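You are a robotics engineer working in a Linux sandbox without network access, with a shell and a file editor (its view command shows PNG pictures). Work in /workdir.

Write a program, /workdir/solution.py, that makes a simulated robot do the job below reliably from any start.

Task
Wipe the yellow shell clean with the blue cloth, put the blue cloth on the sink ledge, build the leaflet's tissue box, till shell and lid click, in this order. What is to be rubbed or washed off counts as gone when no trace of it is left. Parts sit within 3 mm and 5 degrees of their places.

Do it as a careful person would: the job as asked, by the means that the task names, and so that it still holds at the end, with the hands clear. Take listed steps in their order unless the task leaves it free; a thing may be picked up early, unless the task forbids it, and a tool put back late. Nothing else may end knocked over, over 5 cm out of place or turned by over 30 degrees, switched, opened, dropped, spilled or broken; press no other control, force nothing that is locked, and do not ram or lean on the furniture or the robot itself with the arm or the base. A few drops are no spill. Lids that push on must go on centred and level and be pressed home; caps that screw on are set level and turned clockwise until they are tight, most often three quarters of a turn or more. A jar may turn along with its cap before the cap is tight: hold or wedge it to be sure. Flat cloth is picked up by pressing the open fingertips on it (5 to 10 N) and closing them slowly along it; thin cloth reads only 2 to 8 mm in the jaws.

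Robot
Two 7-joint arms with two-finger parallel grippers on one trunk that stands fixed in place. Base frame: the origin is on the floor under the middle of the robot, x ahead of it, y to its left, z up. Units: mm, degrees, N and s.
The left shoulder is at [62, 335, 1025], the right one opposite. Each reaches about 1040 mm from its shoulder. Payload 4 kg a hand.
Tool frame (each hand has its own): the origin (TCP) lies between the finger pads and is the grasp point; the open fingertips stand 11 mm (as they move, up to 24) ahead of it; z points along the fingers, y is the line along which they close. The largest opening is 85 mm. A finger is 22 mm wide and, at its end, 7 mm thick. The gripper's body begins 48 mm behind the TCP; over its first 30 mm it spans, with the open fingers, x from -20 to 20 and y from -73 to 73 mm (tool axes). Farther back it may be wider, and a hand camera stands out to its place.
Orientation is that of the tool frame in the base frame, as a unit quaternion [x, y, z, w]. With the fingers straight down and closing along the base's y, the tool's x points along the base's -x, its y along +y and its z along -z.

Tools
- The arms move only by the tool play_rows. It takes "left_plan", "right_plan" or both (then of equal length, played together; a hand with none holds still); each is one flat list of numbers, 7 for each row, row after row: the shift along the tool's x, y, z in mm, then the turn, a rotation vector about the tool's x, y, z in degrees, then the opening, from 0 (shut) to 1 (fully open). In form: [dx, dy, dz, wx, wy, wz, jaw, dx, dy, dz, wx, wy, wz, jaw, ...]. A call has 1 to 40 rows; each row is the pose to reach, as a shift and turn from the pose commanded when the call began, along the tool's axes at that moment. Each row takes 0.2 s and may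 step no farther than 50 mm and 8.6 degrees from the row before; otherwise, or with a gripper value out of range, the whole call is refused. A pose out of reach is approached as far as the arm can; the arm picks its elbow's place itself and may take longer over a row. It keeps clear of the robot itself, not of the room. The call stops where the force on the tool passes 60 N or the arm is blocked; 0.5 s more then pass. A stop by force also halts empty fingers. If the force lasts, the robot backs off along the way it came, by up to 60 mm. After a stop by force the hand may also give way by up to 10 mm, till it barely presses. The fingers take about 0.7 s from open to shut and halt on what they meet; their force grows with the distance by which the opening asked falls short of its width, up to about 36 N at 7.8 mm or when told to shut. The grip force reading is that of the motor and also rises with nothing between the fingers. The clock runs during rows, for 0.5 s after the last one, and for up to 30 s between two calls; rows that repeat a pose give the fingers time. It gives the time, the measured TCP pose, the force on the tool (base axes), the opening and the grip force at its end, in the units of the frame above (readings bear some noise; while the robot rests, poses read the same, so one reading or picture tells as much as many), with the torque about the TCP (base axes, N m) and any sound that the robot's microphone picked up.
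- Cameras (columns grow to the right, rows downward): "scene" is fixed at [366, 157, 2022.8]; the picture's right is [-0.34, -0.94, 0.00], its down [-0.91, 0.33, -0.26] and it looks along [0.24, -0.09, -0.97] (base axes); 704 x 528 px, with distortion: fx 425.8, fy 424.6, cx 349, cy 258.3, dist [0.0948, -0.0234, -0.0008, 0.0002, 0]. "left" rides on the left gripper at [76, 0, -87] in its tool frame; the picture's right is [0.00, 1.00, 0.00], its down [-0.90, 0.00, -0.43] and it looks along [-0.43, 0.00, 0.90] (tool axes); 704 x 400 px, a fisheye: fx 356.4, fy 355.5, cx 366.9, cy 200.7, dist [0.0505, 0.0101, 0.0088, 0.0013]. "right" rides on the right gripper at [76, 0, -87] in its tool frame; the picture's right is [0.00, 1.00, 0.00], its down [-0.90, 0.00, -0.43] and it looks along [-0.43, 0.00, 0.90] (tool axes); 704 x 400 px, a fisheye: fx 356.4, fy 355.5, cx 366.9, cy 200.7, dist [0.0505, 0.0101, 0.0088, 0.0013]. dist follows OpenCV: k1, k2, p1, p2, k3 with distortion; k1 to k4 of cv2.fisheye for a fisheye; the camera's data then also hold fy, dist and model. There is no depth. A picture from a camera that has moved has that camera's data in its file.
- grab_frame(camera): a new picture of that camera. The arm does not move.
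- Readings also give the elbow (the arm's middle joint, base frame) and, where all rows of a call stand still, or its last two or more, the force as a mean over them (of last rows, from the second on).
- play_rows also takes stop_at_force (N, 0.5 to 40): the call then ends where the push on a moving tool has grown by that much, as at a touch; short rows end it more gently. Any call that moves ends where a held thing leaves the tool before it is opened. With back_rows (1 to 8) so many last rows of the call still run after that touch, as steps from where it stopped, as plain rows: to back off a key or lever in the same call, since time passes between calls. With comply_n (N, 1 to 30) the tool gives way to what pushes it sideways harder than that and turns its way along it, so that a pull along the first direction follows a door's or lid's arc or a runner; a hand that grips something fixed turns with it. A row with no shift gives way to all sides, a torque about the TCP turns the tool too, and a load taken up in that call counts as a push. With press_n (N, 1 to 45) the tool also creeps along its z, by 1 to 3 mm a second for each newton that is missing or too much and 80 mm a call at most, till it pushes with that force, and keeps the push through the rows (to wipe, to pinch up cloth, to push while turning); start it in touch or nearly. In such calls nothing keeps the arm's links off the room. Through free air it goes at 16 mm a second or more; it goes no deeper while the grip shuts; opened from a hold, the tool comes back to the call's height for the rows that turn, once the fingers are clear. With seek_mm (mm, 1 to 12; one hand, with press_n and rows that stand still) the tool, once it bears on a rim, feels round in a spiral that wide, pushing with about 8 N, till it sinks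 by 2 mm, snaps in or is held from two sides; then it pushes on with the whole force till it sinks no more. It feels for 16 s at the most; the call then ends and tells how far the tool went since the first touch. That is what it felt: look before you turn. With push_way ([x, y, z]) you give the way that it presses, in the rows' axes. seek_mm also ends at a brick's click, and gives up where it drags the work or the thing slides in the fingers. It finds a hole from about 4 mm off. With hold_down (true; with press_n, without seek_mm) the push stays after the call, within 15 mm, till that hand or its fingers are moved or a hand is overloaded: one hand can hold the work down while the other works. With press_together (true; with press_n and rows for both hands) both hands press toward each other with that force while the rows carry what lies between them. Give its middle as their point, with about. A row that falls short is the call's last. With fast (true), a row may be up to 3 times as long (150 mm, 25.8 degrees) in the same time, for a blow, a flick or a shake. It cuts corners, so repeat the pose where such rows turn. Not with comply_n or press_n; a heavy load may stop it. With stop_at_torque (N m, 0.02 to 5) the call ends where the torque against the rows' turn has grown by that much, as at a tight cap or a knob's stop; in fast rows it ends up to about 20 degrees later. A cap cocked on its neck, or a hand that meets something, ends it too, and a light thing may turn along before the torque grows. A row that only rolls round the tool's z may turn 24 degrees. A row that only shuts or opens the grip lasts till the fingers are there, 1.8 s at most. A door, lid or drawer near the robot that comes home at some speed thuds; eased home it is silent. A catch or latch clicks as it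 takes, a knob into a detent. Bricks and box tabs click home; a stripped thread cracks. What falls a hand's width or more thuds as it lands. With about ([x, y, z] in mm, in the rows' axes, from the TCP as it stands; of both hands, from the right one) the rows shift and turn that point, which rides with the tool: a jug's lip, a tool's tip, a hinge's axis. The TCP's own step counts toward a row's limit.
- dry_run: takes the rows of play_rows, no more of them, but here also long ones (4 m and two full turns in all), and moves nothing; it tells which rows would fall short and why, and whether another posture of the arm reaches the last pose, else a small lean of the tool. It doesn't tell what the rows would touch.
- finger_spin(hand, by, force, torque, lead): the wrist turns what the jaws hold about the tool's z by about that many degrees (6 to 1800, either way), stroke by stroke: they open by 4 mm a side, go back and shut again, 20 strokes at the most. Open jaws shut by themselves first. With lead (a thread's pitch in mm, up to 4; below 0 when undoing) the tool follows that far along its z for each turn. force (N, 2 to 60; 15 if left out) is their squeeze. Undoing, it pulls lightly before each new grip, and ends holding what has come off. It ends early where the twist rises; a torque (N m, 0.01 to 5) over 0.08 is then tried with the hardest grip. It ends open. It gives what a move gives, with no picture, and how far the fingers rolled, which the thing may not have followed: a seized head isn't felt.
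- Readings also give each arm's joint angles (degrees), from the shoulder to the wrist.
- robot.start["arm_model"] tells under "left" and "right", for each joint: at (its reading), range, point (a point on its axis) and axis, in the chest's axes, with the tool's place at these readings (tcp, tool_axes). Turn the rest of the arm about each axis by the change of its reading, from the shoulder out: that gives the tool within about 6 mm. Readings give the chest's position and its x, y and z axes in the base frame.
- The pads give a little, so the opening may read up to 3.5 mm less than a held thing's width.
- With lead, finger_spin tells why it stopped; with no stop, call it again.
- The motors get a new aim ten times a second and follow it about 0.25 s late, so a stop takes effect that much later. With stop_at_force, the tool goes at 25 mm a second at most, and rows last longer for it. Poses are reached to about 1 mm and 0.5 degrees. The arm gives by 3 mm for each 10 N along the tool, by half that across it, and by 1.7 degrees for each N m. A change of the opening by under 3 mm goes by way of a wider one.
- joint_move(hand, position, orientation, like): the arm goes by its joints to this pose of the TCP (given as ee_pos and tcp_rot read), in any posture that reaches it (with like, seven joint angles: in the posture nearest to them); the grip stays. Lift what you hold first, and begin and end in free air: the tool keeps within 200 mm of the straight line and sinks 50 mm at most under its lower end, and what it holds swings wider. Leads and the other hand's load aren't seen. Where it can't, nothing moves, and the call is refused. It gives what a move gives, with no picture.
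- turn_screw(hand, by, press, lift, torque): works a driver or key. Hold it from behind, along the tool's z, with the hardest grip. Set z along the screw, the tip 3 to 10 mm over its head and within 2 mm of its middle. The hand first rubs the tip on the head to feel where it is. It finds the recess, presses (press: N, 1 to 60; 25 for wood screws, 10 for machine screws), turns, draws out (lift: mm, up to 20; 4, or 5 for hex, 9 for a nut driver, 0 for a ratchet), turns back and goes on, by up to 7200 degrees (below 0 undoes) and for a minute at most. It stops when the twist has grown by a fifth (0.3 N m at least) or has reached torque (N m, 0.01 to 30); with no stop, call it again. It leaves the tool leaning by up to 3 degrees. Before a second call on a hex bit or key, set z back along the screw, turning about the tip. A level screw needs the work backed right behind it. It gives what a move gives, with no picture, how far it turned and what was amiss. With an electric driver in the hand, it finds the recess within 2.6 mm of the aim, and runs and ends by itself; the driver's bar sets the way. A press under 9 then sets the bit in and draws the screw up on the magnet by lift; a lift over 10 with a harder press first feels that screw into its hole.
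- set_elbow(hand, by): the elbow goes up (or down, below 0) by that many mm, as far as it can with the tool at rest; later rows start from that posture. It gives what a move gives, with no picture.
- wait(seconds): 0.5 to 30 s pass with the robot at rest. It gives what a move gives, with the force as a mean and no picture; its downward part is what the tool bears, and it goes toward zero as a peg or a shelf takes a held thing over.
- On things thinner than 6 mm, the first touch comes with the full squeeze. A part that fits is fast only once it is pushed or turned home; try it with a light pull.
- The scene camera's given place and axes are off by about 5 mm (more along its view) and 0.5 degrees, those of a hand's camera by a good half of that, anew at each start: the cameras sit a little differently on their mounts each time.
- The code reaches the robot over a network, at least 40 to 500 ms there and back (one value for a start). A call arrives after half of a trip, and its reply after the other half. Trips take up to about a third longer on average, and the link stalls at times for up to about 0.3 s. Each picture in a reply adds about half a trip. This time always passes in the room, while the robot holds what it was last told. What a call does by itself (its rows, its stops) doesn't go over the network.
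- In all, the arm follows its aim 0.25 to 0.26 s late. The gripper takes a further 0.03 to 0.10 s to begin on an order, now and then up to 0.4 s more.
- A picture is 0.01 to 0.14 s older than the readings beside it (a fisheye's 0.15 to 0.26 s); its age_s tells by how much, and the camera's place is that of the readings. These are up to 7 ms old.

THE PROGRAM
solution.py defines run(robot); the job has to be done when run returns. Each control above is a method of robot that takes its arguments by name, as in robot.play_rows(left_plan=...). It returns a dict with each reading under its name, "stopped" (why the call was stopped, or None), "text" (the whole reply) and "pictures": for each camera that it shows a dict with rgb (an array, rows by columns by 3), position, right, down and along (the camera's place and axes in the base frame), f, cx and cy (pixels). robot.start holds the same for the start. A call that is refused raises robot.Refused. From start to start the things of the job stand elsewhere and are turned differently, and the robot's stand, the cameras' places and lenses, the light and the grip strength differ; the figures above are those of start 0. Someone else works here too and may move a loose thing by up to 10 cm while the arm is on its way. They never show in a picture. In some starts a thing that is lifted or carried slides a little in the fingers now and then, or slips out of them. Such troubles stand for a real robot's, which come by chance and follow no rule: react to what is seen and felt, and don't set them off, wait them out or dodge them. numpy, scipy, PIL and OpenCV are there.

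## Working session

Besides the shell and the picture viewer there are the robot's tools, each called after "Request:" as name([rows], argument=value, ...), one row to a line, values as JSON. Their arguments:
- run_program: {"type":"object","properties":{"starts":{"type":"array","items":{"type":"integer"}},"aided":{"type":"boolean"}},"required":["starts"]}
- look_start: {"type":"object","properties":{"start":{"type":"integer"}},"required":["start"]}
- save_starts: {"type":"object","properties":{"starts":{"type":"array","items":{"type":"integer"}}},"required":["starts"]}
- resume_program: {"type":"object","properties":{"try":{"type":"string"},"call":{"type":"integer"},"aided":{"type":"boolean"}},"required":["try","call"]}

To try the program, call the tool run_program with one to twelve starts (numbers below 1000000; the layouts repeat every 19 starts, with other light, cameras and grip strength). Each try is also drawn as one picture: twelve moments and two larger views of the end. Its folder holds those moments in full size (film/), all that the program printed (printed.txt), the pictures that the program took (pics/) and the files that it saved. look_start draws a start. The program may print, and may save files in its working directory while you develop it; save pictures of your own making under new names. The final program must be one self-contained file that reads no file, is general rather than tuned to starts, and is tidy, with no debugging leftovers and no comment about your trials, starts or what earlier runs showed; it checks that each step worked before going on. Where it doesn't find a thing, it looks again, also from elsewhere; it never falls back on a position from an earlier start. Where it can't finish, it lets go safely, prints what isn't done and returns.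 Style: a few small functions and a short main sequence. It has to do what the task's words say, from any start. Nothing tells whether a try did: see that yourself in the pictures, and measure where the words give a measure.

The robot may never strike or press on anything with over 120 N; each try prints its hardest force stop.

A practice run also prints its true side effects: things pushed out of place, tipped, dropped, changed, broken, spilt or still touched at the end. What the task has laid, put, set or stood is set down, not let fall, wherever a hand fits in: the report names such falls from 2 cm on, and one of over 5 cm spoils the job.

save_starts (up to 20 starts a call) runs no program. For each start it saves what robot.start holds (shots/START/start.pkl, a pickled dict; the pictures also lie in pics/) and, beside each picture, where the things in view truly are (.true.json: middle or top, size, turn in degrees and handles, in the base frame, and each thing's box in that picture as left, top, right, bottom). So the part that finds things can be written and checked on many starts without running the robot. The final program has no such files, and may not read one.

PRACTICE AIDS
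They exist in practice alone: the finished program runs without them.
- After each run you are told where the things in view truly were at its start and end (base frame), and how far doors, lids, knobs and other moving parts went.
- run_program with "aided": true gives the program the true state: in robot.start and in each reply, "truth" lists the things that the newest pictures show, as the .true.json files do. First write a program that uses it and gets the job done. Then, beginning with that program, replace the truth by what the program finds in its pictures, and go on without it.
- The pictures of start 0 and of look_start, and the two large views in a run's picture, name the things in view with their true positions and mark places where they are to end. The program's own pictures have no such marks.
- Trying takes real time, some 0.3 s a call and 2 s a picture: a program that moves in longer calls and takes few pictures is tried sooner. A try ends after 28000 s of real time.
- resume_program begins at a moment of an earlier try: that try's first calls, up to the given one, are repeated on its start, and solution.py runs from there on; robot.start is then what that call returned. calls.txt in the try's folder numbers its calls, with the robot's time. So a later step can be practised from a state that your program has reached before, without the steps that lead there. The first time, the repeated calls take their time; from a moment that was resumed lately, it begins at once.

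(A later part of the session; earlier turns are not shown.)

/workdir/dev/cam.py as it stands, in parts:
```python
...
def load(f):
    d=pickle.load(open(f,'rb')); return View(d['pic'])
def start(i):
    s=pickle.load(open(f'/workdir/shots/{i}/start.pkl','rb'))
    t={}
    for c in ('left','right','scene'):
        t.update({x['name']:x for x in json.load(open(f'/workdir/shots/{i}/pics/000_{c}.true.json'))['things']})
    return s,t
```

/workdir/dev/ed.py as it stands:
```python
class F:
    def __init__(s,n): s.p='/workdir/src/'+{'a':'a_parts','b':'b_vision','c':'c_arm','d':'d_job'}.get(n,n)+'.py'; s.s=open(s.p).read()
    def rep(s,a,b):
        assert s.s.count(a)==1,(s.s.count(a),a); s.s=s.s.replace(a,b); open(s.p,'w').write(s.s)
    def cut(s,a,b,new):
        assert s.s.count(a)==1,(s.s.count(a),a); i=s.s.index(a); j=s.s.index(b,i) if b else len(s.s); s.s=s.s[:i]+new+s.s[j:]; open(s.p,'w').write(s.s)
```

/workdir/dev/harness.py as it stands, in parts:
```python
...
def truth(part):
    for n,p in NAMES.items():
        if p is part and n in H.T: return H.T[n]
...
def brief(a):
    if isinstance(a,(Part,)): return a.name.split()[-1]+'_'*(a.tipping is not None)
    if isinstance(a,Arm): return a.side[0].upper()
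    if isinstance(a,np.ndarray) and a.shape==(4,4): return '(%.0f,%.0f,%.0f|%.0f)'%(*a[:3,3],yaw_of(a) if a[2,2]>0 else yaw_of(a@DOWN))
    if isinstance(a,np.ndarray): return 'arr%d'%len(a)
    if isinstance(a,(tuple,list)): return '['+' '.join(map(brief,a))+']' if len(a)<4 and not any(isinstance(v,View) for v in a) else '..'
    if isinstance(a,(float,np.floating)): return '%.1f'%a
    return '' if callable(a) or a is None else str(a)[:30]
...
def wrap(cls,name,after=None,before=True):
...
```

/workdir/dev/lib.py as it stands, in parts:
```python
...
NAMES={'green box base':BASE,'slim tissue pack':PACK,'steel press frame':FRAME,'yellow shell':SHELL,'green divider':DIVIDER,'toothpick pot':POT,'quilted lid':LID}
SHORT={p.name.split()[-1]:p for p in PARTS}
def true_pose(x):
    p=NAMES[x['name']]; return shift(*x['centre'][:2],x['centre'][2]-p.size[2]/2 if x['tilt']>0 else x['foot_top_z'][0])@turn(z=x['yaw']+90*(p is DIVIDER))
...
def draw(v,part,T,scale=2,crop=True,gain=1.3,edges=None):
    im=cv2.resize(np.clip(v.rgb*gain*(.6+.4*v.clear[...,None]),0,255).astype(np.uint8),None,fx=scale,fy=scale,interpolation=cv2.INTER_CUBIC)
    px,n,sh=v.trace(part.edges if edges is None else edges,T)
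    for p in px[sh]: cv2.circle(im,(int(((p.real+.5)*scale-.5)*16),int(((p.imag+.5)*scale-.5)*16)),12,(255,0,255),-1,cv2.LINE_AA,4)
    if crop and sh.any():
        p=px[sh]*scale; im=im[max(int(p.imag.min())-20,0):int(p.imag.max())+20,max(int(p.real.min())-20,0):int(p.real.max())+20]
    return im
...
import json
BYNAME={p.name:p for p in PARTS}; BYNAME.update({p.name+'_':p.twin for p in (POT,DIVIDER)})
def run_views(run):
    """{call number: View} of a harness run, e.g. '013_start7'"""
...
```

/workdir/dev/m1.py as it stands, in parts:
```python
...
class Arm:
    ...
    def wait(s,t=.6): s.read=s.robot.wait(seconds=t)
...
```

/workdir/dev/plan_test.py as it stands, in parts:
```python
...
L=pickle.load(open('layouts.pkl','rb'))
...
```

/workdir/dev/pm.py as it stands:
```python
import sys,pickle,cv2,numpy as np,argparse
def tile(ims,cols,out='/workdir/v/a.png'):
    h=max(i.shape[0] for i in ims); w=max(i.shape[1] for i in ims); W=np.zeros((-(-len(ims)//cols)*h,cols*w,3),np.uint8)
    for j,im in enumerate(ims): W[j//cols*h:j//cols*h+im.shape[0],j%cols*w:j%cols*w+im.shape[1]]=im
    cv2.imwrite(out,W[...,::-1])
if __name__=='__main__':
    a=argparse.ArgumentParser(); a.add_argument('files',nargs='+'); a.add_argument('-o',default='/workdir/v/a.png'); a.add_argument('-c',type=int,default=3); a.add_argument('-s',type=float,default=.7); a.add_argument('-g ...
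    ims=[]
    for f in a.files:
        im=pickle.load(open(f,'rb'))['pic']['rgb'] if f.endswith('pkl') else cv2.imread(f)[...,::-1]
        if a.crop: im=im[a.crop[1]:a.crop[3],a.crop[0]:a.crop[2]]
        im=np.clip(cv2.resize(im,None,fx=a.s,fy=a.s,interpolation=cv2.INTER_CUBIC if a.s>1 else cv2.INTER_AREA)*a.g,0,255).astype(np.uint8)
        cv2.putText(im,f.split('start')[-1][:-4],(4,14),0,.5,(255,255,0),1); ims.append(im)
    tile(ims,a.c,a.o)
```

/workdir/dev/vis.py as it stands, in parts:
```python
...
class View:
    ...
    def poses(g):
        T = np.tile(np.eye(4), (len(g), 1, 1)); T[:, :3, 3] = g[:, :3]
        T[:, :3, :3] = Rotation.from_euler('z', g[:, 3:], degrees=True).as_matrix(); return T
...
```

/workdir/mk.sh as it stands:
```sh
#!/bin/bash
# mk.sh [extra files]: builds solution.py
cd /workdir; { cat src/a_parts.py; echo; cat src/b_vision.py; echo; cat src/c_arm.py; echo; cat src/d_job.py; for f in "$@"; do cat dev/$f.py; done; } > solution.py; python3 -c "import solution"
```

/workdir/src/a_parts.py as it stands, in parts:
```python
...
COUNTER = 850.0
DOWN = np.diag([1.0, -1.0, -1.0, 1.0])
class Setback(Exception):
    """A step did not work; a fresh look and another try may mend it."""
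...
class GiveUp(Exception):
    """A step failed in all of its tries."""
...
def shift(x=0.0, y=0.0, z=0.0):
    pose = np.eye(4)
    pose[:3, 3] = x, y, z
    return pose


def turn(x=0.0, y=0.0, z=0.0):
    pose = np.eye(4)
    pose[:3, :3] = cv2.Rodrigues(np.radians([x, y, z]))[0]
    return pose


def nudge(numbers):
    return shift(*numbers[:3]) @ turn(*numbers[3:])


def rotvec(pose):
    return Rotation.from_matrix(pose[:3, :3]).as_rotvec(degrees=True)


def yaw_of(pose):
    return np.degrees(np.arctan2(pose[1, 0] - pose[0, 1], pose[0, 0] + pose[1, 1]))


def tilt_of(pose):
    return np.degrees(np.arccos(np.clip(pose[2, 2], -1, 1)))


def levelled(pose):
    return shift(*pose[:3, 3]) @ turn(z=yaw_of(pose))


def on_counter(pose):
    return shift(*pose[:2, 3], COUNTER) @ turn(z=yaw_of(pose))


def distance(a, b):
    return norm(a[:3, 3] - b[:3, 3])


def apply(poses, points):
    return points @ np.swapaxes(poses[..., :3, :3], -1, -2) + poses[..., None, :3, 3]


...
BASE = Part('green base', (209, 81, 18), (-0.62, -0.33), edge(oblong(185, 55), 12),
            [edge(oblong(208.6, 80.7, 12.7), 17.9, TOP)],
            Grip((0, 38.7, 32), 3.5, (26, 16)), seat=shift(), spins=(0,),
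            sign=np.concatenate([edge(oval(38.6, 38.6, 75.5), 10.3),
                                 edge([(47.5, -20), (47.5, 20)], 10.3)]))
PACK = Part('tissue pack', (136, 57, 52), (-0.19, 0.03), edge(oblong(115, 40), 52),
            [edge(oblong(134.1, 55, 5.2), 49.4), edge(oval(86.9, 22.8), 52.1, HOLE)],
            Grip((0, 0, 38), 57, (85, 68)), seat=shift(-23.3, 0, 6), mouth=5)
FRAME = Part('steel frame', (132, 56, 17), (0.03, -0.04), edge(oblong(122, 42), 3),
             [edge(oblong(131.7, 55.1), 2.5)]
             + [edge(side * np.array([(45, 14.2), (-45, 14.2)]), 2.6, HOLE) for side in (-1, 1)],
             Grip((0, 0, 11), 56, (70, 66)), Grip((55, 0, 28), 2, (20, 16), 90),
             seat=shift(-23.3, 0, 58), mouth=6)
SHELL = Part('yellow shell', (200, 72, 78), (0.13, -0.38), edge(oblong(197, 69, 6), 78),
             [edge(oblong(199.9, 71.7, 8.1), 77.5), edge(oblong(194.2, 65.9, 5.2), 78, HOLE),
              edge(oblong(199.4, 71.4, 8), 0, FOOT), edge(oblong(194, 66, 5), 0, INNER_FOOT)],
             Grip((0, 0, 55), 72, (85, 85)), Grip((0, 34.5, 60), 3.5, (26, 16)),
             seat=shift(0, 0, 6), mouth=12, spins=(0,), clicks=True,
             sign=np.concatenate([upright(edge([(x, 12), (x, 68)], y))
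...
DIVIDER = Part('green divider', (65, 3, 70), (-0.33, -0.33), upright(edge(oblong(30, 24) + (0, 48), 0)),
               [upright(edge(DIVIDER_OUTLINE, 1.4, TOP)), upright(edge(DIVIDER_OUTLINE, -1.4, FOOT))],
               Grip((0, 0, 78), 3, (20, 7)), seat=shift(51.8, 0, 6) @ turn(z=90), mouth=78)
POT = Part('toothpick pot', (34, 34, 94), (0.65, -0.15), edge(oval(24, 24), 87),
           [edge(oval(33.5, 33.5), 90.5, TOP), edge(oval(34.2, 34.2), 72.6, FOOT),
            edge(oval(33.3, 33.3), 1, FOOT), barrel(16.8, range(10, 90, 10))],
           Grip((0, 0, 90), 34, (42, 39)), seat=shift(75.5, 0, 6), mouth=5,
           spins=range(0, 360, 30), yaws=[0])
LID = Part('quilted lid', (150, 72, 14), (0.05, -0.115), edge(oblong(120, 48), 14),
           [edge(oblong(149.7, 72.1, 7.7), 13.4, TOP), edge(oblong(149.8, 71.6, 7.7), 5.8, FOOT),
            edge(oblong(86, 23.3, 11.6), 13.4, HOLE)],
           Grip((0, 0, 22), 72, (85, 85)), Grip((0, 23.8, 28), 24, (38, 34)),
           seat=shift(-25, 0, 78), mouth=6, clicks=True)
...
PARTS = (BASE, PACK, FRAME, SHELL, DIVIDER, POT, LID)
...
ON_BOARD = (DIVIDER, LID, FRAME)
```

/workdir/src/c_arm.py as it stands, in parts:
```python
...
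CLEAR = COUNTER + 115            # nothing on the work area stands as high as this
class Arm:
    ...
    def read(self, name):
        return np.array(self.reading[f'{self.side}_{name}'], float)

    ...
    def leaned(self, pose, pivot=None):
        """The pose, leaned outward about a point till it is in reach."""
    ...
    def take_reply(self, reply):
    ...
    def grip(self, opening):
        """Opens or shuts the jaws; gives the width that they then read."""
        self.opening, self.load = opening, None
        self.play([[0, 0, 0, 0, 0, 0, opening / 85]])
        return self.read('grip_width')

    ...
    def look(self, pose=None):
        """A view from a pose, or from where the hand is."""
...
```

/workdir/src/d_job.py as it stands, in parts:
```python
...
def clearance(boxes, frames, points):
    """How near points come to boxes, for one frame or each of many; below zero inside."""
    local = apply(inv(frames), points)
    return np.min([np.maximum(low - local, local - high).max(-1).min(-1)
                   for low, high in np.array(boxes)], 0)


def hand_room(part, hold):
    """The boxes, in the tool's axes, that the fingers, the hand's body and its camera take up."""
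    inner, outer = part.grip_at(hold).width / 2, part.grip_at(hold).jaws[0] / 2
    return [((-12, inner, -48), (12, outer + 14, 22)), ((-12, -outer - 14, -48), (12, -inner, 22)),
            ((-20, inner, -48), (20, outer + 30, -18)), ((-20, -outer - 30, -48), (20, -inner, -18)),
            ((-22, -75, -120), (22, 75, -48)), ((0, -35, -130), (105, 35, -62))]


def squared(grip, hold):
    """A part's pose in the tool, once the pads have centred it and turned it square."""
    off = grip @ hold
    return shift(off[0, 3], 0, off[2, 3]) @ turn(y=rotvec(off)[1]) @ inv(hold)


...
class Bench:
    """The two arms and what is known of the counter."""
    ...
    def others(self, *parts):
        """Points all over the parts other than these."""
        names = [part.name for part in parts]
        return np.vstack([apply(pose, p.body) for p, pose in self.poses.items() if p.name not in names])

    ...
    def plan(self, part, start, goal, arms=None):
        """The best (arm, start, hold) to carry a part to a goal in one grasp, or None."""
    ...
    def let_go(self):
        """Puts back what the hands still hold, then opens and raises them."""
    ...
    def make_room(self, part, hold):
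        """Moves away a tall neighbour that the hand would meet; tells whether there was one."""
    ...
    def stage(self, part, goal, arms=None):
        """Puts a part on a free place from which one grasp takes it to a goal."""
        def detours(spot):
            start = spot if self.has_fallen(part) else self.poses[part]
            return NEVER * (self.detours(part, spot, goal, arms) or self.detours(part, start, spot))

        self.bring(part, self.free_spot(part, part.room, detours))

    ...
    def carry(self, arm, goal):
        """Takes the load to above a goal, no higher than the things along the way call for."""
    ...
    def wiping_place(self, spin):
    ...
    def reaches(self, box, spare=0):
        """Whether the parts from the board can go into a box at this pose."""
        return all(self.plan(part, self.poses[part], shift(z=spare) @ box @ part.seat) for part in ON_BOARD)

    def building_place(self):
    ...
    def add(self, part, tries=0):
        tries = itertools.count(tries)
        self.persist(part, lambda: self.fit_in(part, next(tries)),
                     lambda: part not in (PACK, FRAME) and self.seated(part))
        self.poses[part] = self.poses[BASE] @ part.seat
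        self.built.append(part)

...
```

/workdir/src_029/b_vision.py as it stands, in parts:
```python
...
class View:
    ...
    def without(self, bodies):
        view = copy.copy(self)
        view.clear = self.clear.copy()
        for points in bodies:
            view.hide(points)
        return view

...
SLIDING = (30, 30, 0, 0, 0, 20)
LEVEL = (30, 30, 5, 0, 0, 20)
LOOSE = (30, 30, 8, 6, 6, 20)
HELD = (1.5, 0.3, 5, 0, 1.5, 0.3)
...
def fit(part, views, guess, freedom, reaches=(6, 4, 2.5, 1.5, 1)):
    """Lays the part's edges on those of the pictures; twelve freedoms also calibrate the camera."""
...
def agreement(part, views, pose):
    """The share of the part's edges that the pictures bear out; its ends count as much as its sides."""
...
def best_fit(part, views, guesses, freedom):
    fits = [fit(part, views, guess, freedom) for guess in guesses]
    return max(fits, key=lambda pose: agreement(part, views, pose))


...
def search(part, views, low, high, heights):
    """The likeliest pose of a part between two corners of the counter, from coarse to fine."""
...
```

```bash
cd /workdir/dev; cat > p32.py <<'E'
from ed import F
d=F('d')
d.rep("if plan and all(self.plan(part, self.homes[part], goal @ part.seat) for part in (LID,)):","if plan and self.reaches(goal):")
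d.rep("self.plan(part, self.poses[part], shift(z=spare) @ box @ part.seat) for part in ON_BOARD","self.plan(part, self.homes[part], shift(z=spare) @ box @ part.seat) for part in ON_BOARD")
d.rep("tools, things = lifts[:, None] @ route, self.others(part)","tools, things = lifts[:, None] @ route, np.vstack([self.others(part), self.fence()])")
d.rep("""    def loose(self):
""","""    def fence(self):
        \"\"\"Points that stand for whatever is behind the work area or toward the sink.\"\"\"
        (front, right), (back, left) = self.low - 35, self.high + 35
        return np.vstack([np.linspace((back, right, CLEAR - 15), (*end, CLEAR - 15), 40)
                          for end in ((front, right), (back, left + 250))])

    def loose(self):
""")
E
python3 p32.py; sed -i 's/for p in (POT,DIVIDER)})/for p in (POT,DIVIDER,FRAME,LID)})/' lib.py
cat > t30.py <<'E'
from lib import *
def insp(run,ns,poses,anchor=BASE):
    V=run_views(run); views=[V[n] for n in ns]; P=dict(views[0].poses); P.update(poses); guess=P[anchor]
    cover=[apply(T,p.body) for p,T in P.items() if p is not BASE and distance(T,guess)<160]
    bare=[v.without(cover) for v in views]
    pose=best_fit(anchor,bare,[guess@shift(x) for x in range(-18,19,6)],SLIDING); print(run,'base',pose[:3,3].round(1),round(yaw_of(pose),1),agreement(anchor,bare,pose)); return views,on_counter(pose)
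V=run_views('029_start114'); vs=[V[254],V[257]]
p=search(PACK,vs,np.array([578,-14])-200,np.array([578,-14])+200,[850+h for h in (0,8,22,36,6)]); print(p[:3,3],yaw_of(p),tilt_of(p),agreement(PACK,vs,p))
insp('029_start114',(247,250),{PACK:p})
insp('029_start123',(461,464),{})
for run,ns,part in (('029_start122',(231,234),FRAME),('029_start123',(449,452),PACK),('029_start123',(397,400),PACK),('029_start117',(399,402),FRAME),('029_start120',(370,373),PACK)):
    V=run_views(run); box=V[ns[0]].poses[BASE]
    views,box=insp(run,ns,{part:box@part.seat}); seat=box@part.seat
    pose=best_fit(part,views,[seat@shift(x,y) for x in (0,-7,7) for y in (0,-7,7)],SLIDING); lo=inv(pose)@fit(part,views,pose,LOOSE)
    print('   ',part.name,(inv(seat)@pose)[:3,3].round(1),round(yaw_of(inv(seat)@pose),1),agreement(part,views,pose),tilt_of(lo),lo[2,3])
V=run_views('029_start117'); vs=[V[495+0 if 495 in V else 502],V[505]] if 0 else [V[n] for n in sorted(V) if 498<n<=505][:2]
t=time.time(); p=search(DIVIDER,vs,np.array([465,313])-(45,10),np.array([465,313])+(45,10),[850+h for h in (0,8,22,36,6)]); print(p[:3,3],yaw_of(p),tilt_of(p),agreement(DIVIDER,vs,p),time.time()-t)
V=run_views('029_start120'); ims=[]
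for ns in ((408,411),(432,435),(470,473)):
    vs=[V[n] for n in ns]; g=vs[0].poses[PACK]
    pose=fit(PACK,vs[:1],g,SLIDING,(10,6,4,2.5,1.5)); pose=best_fit(PACK,vs,[pose,fit(PACK,vs,pose,LEVEL)],LOOSE)
    print(tilt_of(g),pose[:3,3],rotvec(inv(levelled(pose))@pose),[agreement(PACK,[v],pose) for v in vs])
    q=best_fit(PACK,vs,[levelled(g)@shift(z=26)@turn(x=a,y=b)@shift(z=-26) for a in (-8,0,8) for b in (-4,0,4)],LOOSE); print('    ',q[:3,3],rotvec(inv(levelled(q))@q),[agreement(PACK,[v],q) for v in vs])
    ims+=[draw(v,PACK,pose,1,False) for v in vs]
tile(ims[:4],2)
E
python3 t30.py
```

```text
[589.33057058  -5.85175867 864.09403665] 82.47215407995054 4.929578753334187 0.8797528866745481
029_start114 base [577.9 -14.  850. ] 74.7 0.8975274678557507
029_start123 base [471.3  23.  850. ] 0.1 0.9182886083655663
029_start122 base [569.6  -6.2 850. ] 52.4 0.7788114182591416
    steel frame [-0.9 -1.   0. ] 0.3 0.5611215528159423 0.5557308083285638 1.5485518155639966
029_start123 base [471.1  23.2 850. ] -0.1 0.8645542569818668
    tissue pack [-0.2 -8.5  0. ] 0.5 0.828802827811165 0.5640099809986513 1.1651982382109054
029_start123 base [470.9  23.4 850. ] 0.1 0.9183120937074036
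    tissue pack [-0.9  0.8  0. ] 0.2 0.8193085597487804 0.6770105170918514 0.418389409784254
029_start117 base [473.3  21.8 850. ] 105.2 0.9552232419978011
    steel frame [0.4 0.  0. ] 0.4 0.830183385961474 1.1671690978159681 1.4824756469970453
029_start120 base [597.1  39.6 850. ] -89.5 0.9074852129730301
    tissue pack [-2.9  2.8  0. ] -0.2 0.58499189242865 2.318598306091232 2.4541332438160453
[493.31392706 313.21779146 859.24679318] 0.4168155932776962 2.025837196259481 0.8803408430829504 0.6702682971954346
0.0 [599.29272575  67.07565867 858.93484795] [-0.46946755  1.82766892 -0.        ] [np.float64(0.9419885545880002), np.float64(0.9112393444409338)]
     [599.25438205  67.0887542  858.91066789] [-0.50268988  1.83901273  0.        ] [np.float64(0.9419885545880002), np.float64(0.920129694913812)]
0.0 [599.72951736  66.99399945 859.07846383] [-0.18843348  1.78772187  0.        ] [np.float64(0.9419885545880002), np.float64(0.9245428122941122)]
     [599.66135297  66.98107349 859.08258877] [-0.26352437  1.7763518   0.        ] [np.float64(0.9419885545880002), np.float64(0.920129694913812)]
8.537736462515939e-07 [599.26235699  67.21609476 858.87221496] [-0.44490346  1.76060563  0.        ] [np.float64(0.9376575497868446), np.float64(0.906286508223584)]
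     [599.20836646  67.19803534 858.86920072] [-0.50125299  1.73359127 -0.        ] [np.float64(0.9333064471917827), np.float64(0.9107973020499032)]
```

View /workdir/v/a.png

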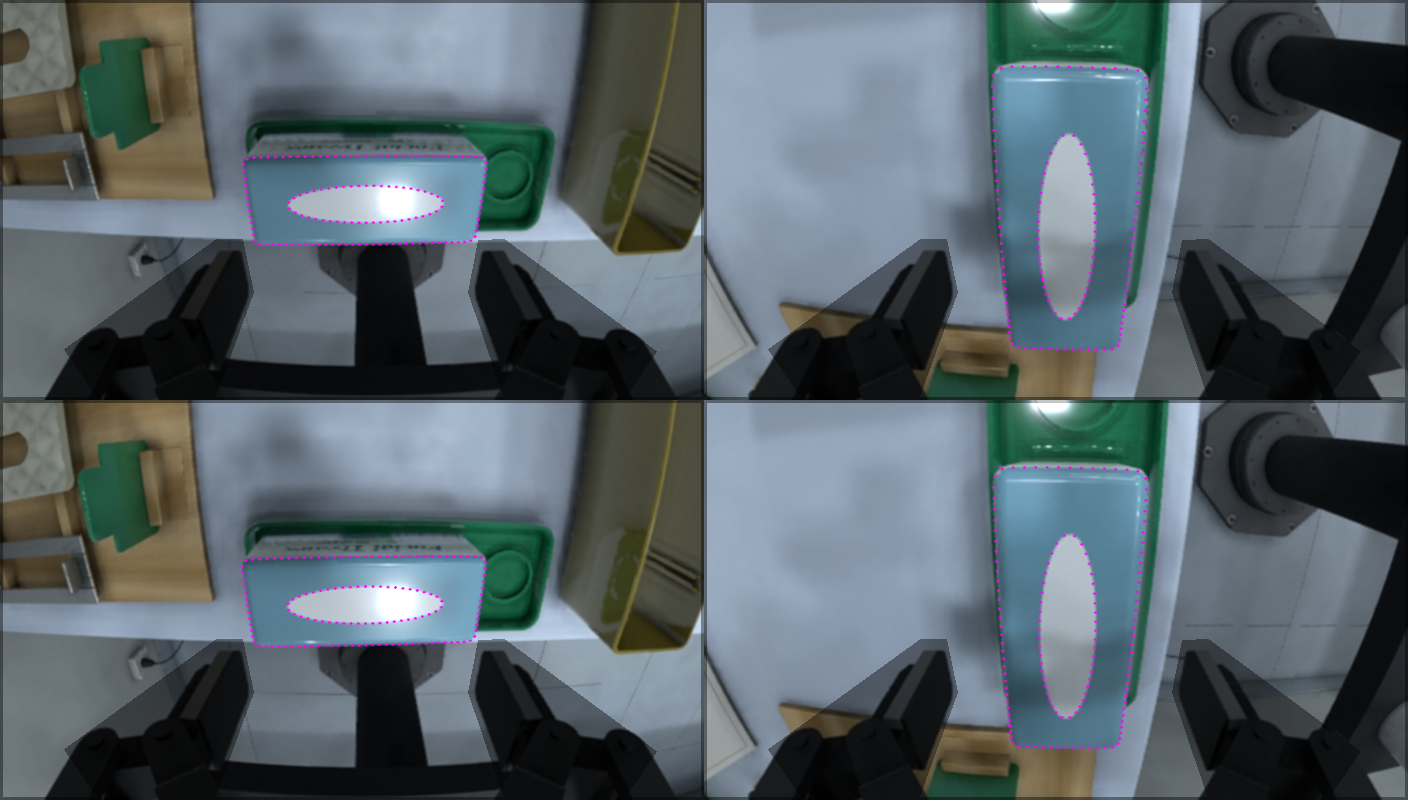

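```bash
cd /workdir/dev; cat > p33.py <<'E'
from ed import F
d=F('d')
d.rep("""        if tilt_of(pose) < 2.5:
            pose = fit(part, views, levelled(pose), LEVEL, (2.5, 1.5, 1))
""","""        level = fit(part, views, levelled(pose), LEVEL, (2.5, 1.5, 1))
        if tilt_of(pose) < 2.5 and agreement(part, views, level) > agreement(part, views, pose) - 0.15:
            pose = level
""")
d.rep("for x in (0, -7, 7) for y in (0, -7, 7)]","for x in (0, -7, 7) for y in (0, -7, 7, -14, 14)]")
E
python3 p33.py; cat > t31.py <<'E'
from lib import *
import re
for f in sorted(glob.glob('/workdir/runs/02[1279]_*/log.txt')):
    run=f.split('/')[-2]; L=open(f).read().splitlines(); part=None; V=None; out=[]
    for i,l in enumerate(L):
        m=re.search(r'fit_in (\w+)',l)
        if m and '!!' not in l: part=SHORT[m.group(1)]
        if 'seated True' in l and part in (PACK,FRAME,POT) and 'inspect' in L[i-1] and 'mend' not in L[i-2] and run[:3]=='029':
            V=V or run_views(run); n=int(re.search(r'#(\d+)',l).group(1)); ns=[k for k in sorted(V) if k<=n][-2:]; views=[V[k] for k in ns]
            P=dict(views[0].poses); anchor=SHELL if part is POT else BASE; box=on_counter(P[anchor]); P[part]=box@part.seat
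            bare=[v.without([apply(P[part],part.body)]) for v in views]; b=best_fit(anchor,bare,[P[anchor]@shift(x) for x in range(-18,19,6)],SLIDING); seat=on_counter(b)@part.seat
            t=time.time(); pose=best_fit(part,views,[seat@shift(x,y) for x in (0,-7,7) for y in (0,-7,7,-14,14)],SLIDING)
            out.append('%s b%.2f a%.2f %s'%(part.name[-4:],agreement(anchor,bare,b),agreement(part,views,pose),(inv(seat)@pose)[:2,3].round(1)))
    if out: print(run,' | '.join(out),'%.1f'%(time.time()-t))
E
python3 t31.py
```

```text
029_start112 pack b0.95 a0.96 [ 0.  -0.6] | rame b0.93 a0.78 [0.4 1.6] |  pot b0.83 a0.71 [1.  0.6] 0.9
029_start113 pack b0.89 a0.96 [-0.5 -0.4] | rame b0.88 a0.72 [ 1.  -0.2] |  pot b0.89 a0.72 [ 1.  -0.2] 0.8
029_start115 pack b0.92 a0.96 [ 0.1 -0.4] | rame b0.87 a0.88 [0.1 0.5] |  pot b0.88 a0.72 [ 1.2 -0.4] 0.8
029_start116 pack b0.92 a0.95 [-0.3 -0.2] | rame b0.83 a0.82 [ 0.7 -0.1] |  pot b0.80 a0.76 [ 1.1 -0.3] 0.8
029_start117 pack b0.96 a0.96 [-0.9  0.6] | rame b0.96 a0.83 [0.4 0. ] 0.6
029_start118 pack b0.95 a0.88 [ 0.6 -0.4] | rame b0.94 a0.87 [0.3 1. ] |  pot b0.86 a0.72 [1.2 0.3] 0.8
029_start119 pack b0.90 a0.96 [0.2 0.3] | rame b0.89 a0.88 [-0.3  0.9] |  pot b0.85 a0.72 [ 0.6 -0.7] 0.7
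029_start120 pack b0.93 a0.96 [0.2 0.4] | rame b0.92 a0.84 [ 0.1 -1.2] |  pot b0.86 a0.73 [-0.1 -0.8] 0.7
029_start121 pack b0.91 a0.83 [-0.1  0.4] | rame b0.92 a0.80 [-0.6 -0.9] |  pot b0.81 a0.81 [-0.6  0.2] 0.7
029_start122 pack b0.92 a0.95 [-0.4 -0.5] | rame b0.78 a0.79 [ -1.3 -14.3] 0.5
029_start123 pack b0.92 a0.82 [-0.9  0.8] 0.6
```

```bash
cd /workdir/dev; python3 - <<'E'
from ed import F
d=F('d'); d.rep("seen = agreement(part, views, pose) > 0.5 and","seen = agreement(part, views, pose) > 0.55 and")
E
cat > carry_test.py <<'E'
from plan_test import *
import multiprocessing as mp
class A(Arm):
    pose=None
    def take(a,route): a.got=np.array([a.leaned(p) for p in route])
class C(B):
    def use(b,arm): return arm
    def check_hold(b,arm): pass
    def bring(b,part,goal):
        plan=b.plan(part,b.poses[part],goal)
        if plan is None: b.log.append('STAGE'); b.stage(part,goal); plan=b.plan(part,b.poses[part],goal)
        arm,pose,hold=plan; b.poses[part]=pose
        if b.make_room(part,hold): return b.bring(part,goal)
        pick=arm.leaned(pose@hold); arm.__class__=A; arm.pose=arm.leaned(shift(z=45 if part is DIVIDER else 28)@pick); arm.load=part; arm.held=squared(inv(pick)@pose,hold)
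        t=time.process_time(); b.carry(arm,goal); t=time.process_time()-t
        z=apply(arm.got@arm.held,part.body)[...,2].min(1)-850
        b.log.append('%s %d/%d/%d n%d%s;'%(part.name.split()[-1][:2],z.min(),z.max(),z[-1],len(z),' %.1fs'%t if t>.6 else '')); b.poses[part]=goal
def one(i):
    T=L[i]; b=C(Rb); b.poses={NAMES[n]:true_pose(x) for n,x in T.items() if n in NAMES}
    b.low=np.array(T['blue cloth']['centre'][:2])+(-57,125); b.high=np.array([b.low[0]+420,b.poses[DIVIDER][1,3]-60]); log=b.log=[]; b.homes=dict(b.poses)
    f=b.wiping_place(np.eye(4)); b.bring(SHELL,f)
    box=b.building_place()
    if box is not b.poses[BASE]: b.bring(BASE,box)
    b.built.append(BASE)
    for p in PARTS[1:]: b.bring(p,box@p.seat); b.built.append(p)
    return '%d %s'%(i,' '.join(log))
if __name__=='__main__':
    with mp.Pool(2) as P_:
        for r in P_.imap(one,list(L)): print(r,flush=True)
E
timeout 550 python3 carry_test.py
```

```text
0 sh 34/46/46 n19; sh 34/46/34 n25; ba 34/39/34 n7; pa 46/46/46 n6; fr 68/110/92 n15; sh 34/124/100 n11; di 54/114/114 n14; po 34/112/112 n7; li 50/128/128 n15;
1 sh 34/124/34 n11; ba 81/124/82 n16; pa 43/46/46 n10; fr 68/110/92 n14; sh 34/100/98 n21; di 54/114/114 n13; po 34/112/112 n17; li 50/128/128 n14;
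2 sh 34/124/34 n14; pa 34/34/34 n17; ba 81/123/82 n23; pa 46/124/46 n6; fr 68/110/92 n12; sh 34/124/100 n19; di 54/114/114 n9; po 34/112/112 n6; li 50/128/128 n11;
3 sh 34/34/34 n13; ba 34/124/34 n18; pa 36/48/48 n13; fr 68/110/92 n22; sh 34/100/100 n15; di 54/114/114 n10; po 34/112/112 n21; li 50/128/128 n22;
4 sh 34/124/34 n13; ba 34/124/124 n6; pa 46/124/46 n10; fr 68/110/92 n18; sh 34/123/122 n21; di 54/114/114 n14; po 112/112/112 n14; li 50/128/126 n17;
5 sh 34/34/34 n7; ba 34/124/34 n11; pa 58/124/58 n10; fr 68/128/92 n21; sh 34/100/100 n23; di 54/114/114 n16; po 33/111/111 n7; li 50/128/128 n20;multiprocessing.pool.RemoteTraceback: 
"""
Traceback (most recent call last):
  File "/workdir/dev/carry_test.py", line 25, in one
    for p in PARTS[1:]: b.bring(p,box@p.seat); b.built.append(p)
                        ~~~~~~~^^^^^^^^^^^^^^
  File "/workdir/dev/carry_test.py", line 11, in bring
    if plan is None: b.log.append('STAGE'); b.stage(part,goal); plan=b.plan(part,b.poses[part],goal)
                                            ~~~~~~~^^^^^^^^^^^
  File "<string>", line 573, in stage
  File "<string>", line 323, in free_spot
  File "<string>", line 312, in best_spot
lib.GiveUp: there is no place for the tissue pack
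"""

The above exception was the direct cause of the following exception:

Traceback (most recent call last):
  File "/workdir/dev/carry_test.py", line 29, in <module>
    for r in P_.imap(one,list(L)): print(r,flush=True)
             ~~~~~~~^^^^^^^^^^^^^
lib.GiveUp: there is no place for the tissue pack
```

```bash
cd /workdir/dev; cat > t32.py <<'E'
from lib import *
V=run_views('029_start120'); ims=[]
for n in (311,320,487):
    v=V[n]; hold=PACK.grip.holds[0]; g=v.tool@inv(hold)
    p=best_fit(PACK,[v],[shift(z=-z)@g@shift(x)@turn(y=a) for z in (0,7,14) for x in (-7,0,7) for a in (-8,0,8)],(30,3,8,2,6,2)); D=inv(g)@p
    print(n,D[:3,3].round(1),rotvec(D).round(1),agreement(PACK,[v],p),'tool tilt',rotvec(v.tool@DOWN@turn(z=-yaw_of(v.tool@DOWN))).round(1),'w',v.tool[:3,3].round()); ims.append(draw(v,PACK,p,1,False))
tile(ims,2)
E
python3 t32.py; grep -h "grasp.*lean [1-9]" /workdir/runs/02[19]*/log.txt | sed 's/.*= grasp//' | sort | uniq -c | awk '{printf "%s;",$0}' | sed 's/  */ /g'
```

```text
311 [-0.4  5.1 -1.3] [9.4 0.9 0.3] 0.8717797887081347 tool tilt [-0.9  0.1 -0. ] w [ 596.   65. 1015.]
320 [-0.3  5.4 -1.4] [9.5 0.7 0.3] 0.9095287378180766 tool tilt [-0.4 -0.2  0. ] w [597.  65. 909.]
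487 [-1.1 -0.4 -0. ] [-0.1  1.9 -0.2] 0.9000703207408192 tool tilt [ 0.4  0.2 -0. ] w [ 597.   63. 1015.]
 1 L w 2.5 lean 5; 1 L w 2.6 lean 3; 2 L w 2.7 lean 15; 1 L w 2.7 lean 20; 1 L w 2.7 lean 3; 1 L w 2.7 lean 5; 1 L w 2.8 lean 20; 1 L w 2.8 lean 30; 1 L w 2.9 lean 10; 2 L w 2.9 lean 15; 1 L w 2.9 lean 20; 1 L w 2.9 lean 30; 1 L w 24.2 lean 5; 1 L w 3.0 lean 10; 1 L w 3.0 lean 15; 1 L w 34.4 lean 6; 1 L w 4.0 lean 5; 1 L w 55.9 lean 91; 1 L w 56.1 lean 1; 1 L w 56.7 lean 14; 2 L w 57.2 lean 1; 1 L w 57.2 lean 3; 1 L w 58.8 lean 8; 1 L w 61.3 lean 10; 1 L w 62.5 lean 9; 1 L w 62.9 lean 12; 1 R w 3.9 lean 2; 1 R w 3.9 lean 3; 1 R w 4.0 lean 2; 1 R w 4.1 lean 2; 1 R w 4.2 lean 2; 1 R w 56.1 lean 19; 1 R w 71.4 lean 1; 1 R w 72.1 lean 1; 1 R w 72.2 lean 1;
```

View /workdir/v/a.png

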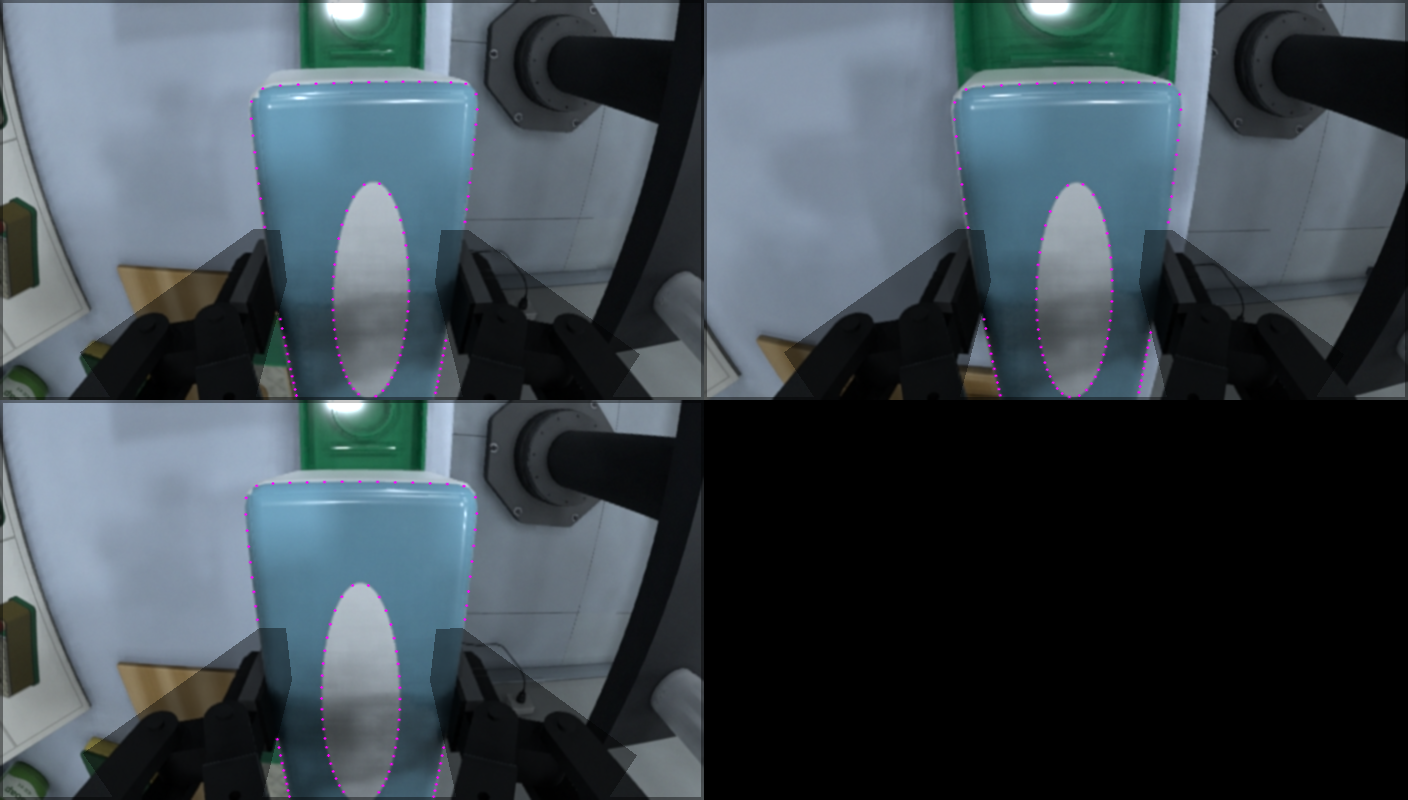

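```bash
cd /workdir/dev; cat > p34.py <<'E'
from ed import F
d=F('d'); b=F('b')
d.rep("""            askew = abs((inv(pose) @ pick)[2, 1]) * 100
            crooked = askew > 7 and part in (PACK, SHELL) and goal[2, 3] > COUNTER + 3
            if twist < 140 and stretch < -3 and not crooked:
                room = clearance(hand_room(part, hold), np.array([pick, place]), self.others(part))
""","""            if twist < 140 and stretch < -3:
                room = clearance(hand_room(part, hold), np.array([pick, place]), self.others(part))
                askew = abs((inv(pose) @ pick)[2, 1]) * 100
""")
d.cut("    def check_hold(self, arm):","    # -----",'''    def check_hold(self, arm):
        """Sees anew where the load is in the hand, since it may have slid down or be gripped askew."""
        if arm.load not in (BASE, DIVIDER):
            views, askew = [arm.look()], arm.read('grip_width') > arm.load.grip.width + 1.2
            guesses = [shift(z=-z) @ arm.pose @ turn(x=roll) @ arm.held
                       for z in range(0, 36, 7) for roll in ((-9, 0, 9) if askew else (0,))]
            pose = best_fit(arm.load, views, guesses, HELD_ASKEW if askew else HELD)
            if agreement(arm.load, views, pose) > 0.5:
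                arm.held = inv(arm.pose) @ pose

''')
b.rep("HELD = (1.5, 0.3, 5, 0, 1.5, 0.3)\n","HELD = (1.5, 0.3, 5, 0, 1.5, 0.3)\nHELD_ASKEW = (1.5, 2, 5, 3, 1.5, 0.3)\n")
E
python3 p34.py; cat >> t32.py <<'E'
for n in (311,320):
    v=V[n]; t=time.time(); p=best_fit(PACK,[v],[shift(z=-z)@v.tool@turn(x=r)@inv(hold) for z in range(0,36,7) for r in (-9,0,9)],HELD_ASKEW); D=inv(v.tool@inv(hold))@p; print(D[:3,3].round(1),rotvec(D).round(1),agreement(PACK,[v],p),time.time()-t)
E
python3 t32.py | tail -2; timeout 550 python3 carry_test.py | tail -13
```

```text
[-0.2  6.1 -0.9] [10.5  0.7  0.2] 0.878026327941332 0.32351016998291016
[-0.3  4.9 -1.5] [9.  0.6 0.3] 0.9095287378180766 0.3089742660522461
6 sh 34/34/34 n17; sh 34/34/34 n19; ba 36/105/105 n16; pa 47/111/48 n26; fr 68/110/92 n25; sh 46/100/100 n13; di 54/114/114 n10; po 34/112/112 n20; li 50/128/128 n25;
7 sh 34/124/34 n6; ba 34/124/34 n14; pa 34/46/46 n9; fr 68/110/92 n18; sh 34/100/100 n8; di 54/114/114 n13; po 33/112/112 n6; li 50/128/128 n18;
8 sh 34/34/34 n14; pa 42/66/48 n14; fr 68/110/92 n15; sh 34/100/100 n11; di 54/114/114 n9; STAGE po 34/112/34 n17; po 34/112/112 n21; li 50/128/128 n14;
9 sh 34/124/34 n9; ba 34/34/34 n5; pa 34/46/46 n14; fr 68/110/92 n18; sh 34/100/100 n25; di 54/114/114 n15; po 34/112/112 n12; li 50/128/128 n18;
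10 sh 44/46/44 n13; ba 34/34/34 n11; pa 34/46/46 n14; fr 68/110/92 n18; sh 34/124/100 n23; di 54/114/114 n18; po 34/112/112 n11; li 50/128/128 n18;
11 po 34/106/34 n11; sh 34/130/34 n9; pa 34/46/46 n8; fr 68/110/92 n18; sh 34/100/100 n9; di 54/114/114 n14; po 34/112/110 n10; li 50/128/128 n17;
12 sh 34/34/34 n21; ba 34/124/34 n16; pa 33/123/63 n13; fr 68/128/92 n19; sh 34/100/100 n23; di 54/114/114 n15; po 34/112/112 n10; li 50/128/128 n18;
13 sh 46/124/124 n15; ba 34/34/34 n14; pa 34/49/44 n13; fr 68/110/92 n20; sh 34/124/99 n21; di 54/114/114 n11; po 110/111/111 n10; li 50/128/126 n19;
14 sh 34/46/46 n17; ba 52/106/52 n18; pa 34/106/46 n14; fr 68/110/92 n18; sh 34/100/100 n7; di 53/114/114 n15; po 34/112/112 n8; li 50/128/128 n18;
15 po 34/46/34 n15; sh 34/46/46 n15; pa 46/58/46 n10; fr 68/122/92 n22; sh 64/100/100 n21; di 54/120/114 n13; po 34/112/112 n10; li 50/128/128 n22;
16 sh 34/130/34 n13; pa 42/66/48 n19; fr 68/110/92 n19; sh 34/100/100 n20; di 54/114/114 n9; po 34/112/112 n8; li 50/128/128 n19;
17 sh 34/124/34 n18; ba 34/34/34 n22; pa 36/48/48 n11; fr 68/110/92 n21; sh 34/124/100 n22; di 54/114/114 n8; po 34/112/112 n23; li 50/128/128 n22;
18 sh 34/34/34 n3; ba 31/39/31 n22; pa 35/123/45 n11; fr 68/128/92 n20; sh 34/100/98 n23; di 54/114/114 n16; po 34/112/112 n8; li 50/128/128 n19;
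```

```bash
cd /workdir/dev; cat > drop4.py <<'E'

# ---- injector 4: one drop of each part near its seat; a part that cannot be recovered is skipped
H.rng=None; H.drop={}; H.n0=0
_play=Arm.play
def play(self,rows,**o):
    p=self.load; b=H.bench
    if H.rng is None:
        H.rng=np.random.default_rng(int(self.robot.start['pictures']['left']['rgb'].sum())+SEED); H.drop={q:max(H.rng.uniform(*r),1.5) for q,r in DROP.items()}
    if p in H.drop and b.built and not o:
        rows=np.array(rows,float); seat=b.poses[BASE]@p.seat
        d=[norm((self.pose@nudge(r[:6])@self.held-seat)[:2,3]) for r in rows]
        if min(d)<H.drop[p]:
            k=int(np.argmax(np.array(d)<H.drop[p])); want=H.drop.pop(p)
            if k:
                f=(d[k-1]-want)/(d[k-1]-d[k]); rows[k,:6]=rows[k-1,:6]+f*(rows[k,:6]-rows[k-1,:6])
            _play(self,rows[:k+1]); P('DROP',brief(p),'at %.0f'%want,brief(self.pose))
            self.reading=self.robot.play_rows(**{self.side+'_plan':[0,0,0,0,0,0,min((self.read('grip_width')+14)/85,1)]*2+[0,0,-20,0,0,0,1]})
            self.load=None; self.opening=85; self.take_reply(self.reading)
            self.take_reply(self.robot.wait(seconds=1)); self.robot.grab_frame(camera='scene'); x=truth(p); P('LANDED',brief(p),x['centre'],'tilt',x['tilt'],rel(p))
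            raise Setback('it slipped out of the fingers',shift(*self.pose[:2,3],COUNTER))
    return _play(self,rows,**o)
Arm.play=play
_persist=Bench.persist
def persist(b,p,step,*a):
    def limited():
        if b.built and H.n-H.n0>330: raise GiveUp('too long')
        return step()
    return _persist(b,p,limited,*a)
Bench.persist=persist
def build(b):
    b.persist(BASE,b.place_base); b.built.append(BASE)
    for p in PARTS[1:]:
        H.n0=H.n
        try: b.add(p); P('RESULT',brief(p),'ok',H.n-H.n0,rel(p))
        except GiveUp as e:
            P('RESULT',brief(p),'FAILED',e,H.n-H.n0,rel(p)); print('FAILED',p.name,e); b.let_go()
            if p in (PACK,SHELL): raise
            b.poses.pop(p,None); b.poses.pop(p.twin,None); b.poses[p]=b.homes[p]
Bench.build=build
for n in ('slide_box',): wrap(Bench,n)
E
cat > dB.py <<'E'
SEED=1; DROP={PACK:(-10,90),FRAME:(-10,90),SHELL:(-10,100),DIVIDER:(-10,130),POT:(-10,110),LID:(-10,100)}
E
cd ..; ./mk.sh harness nowipe drop4 dB
```

```text
(no output)
```

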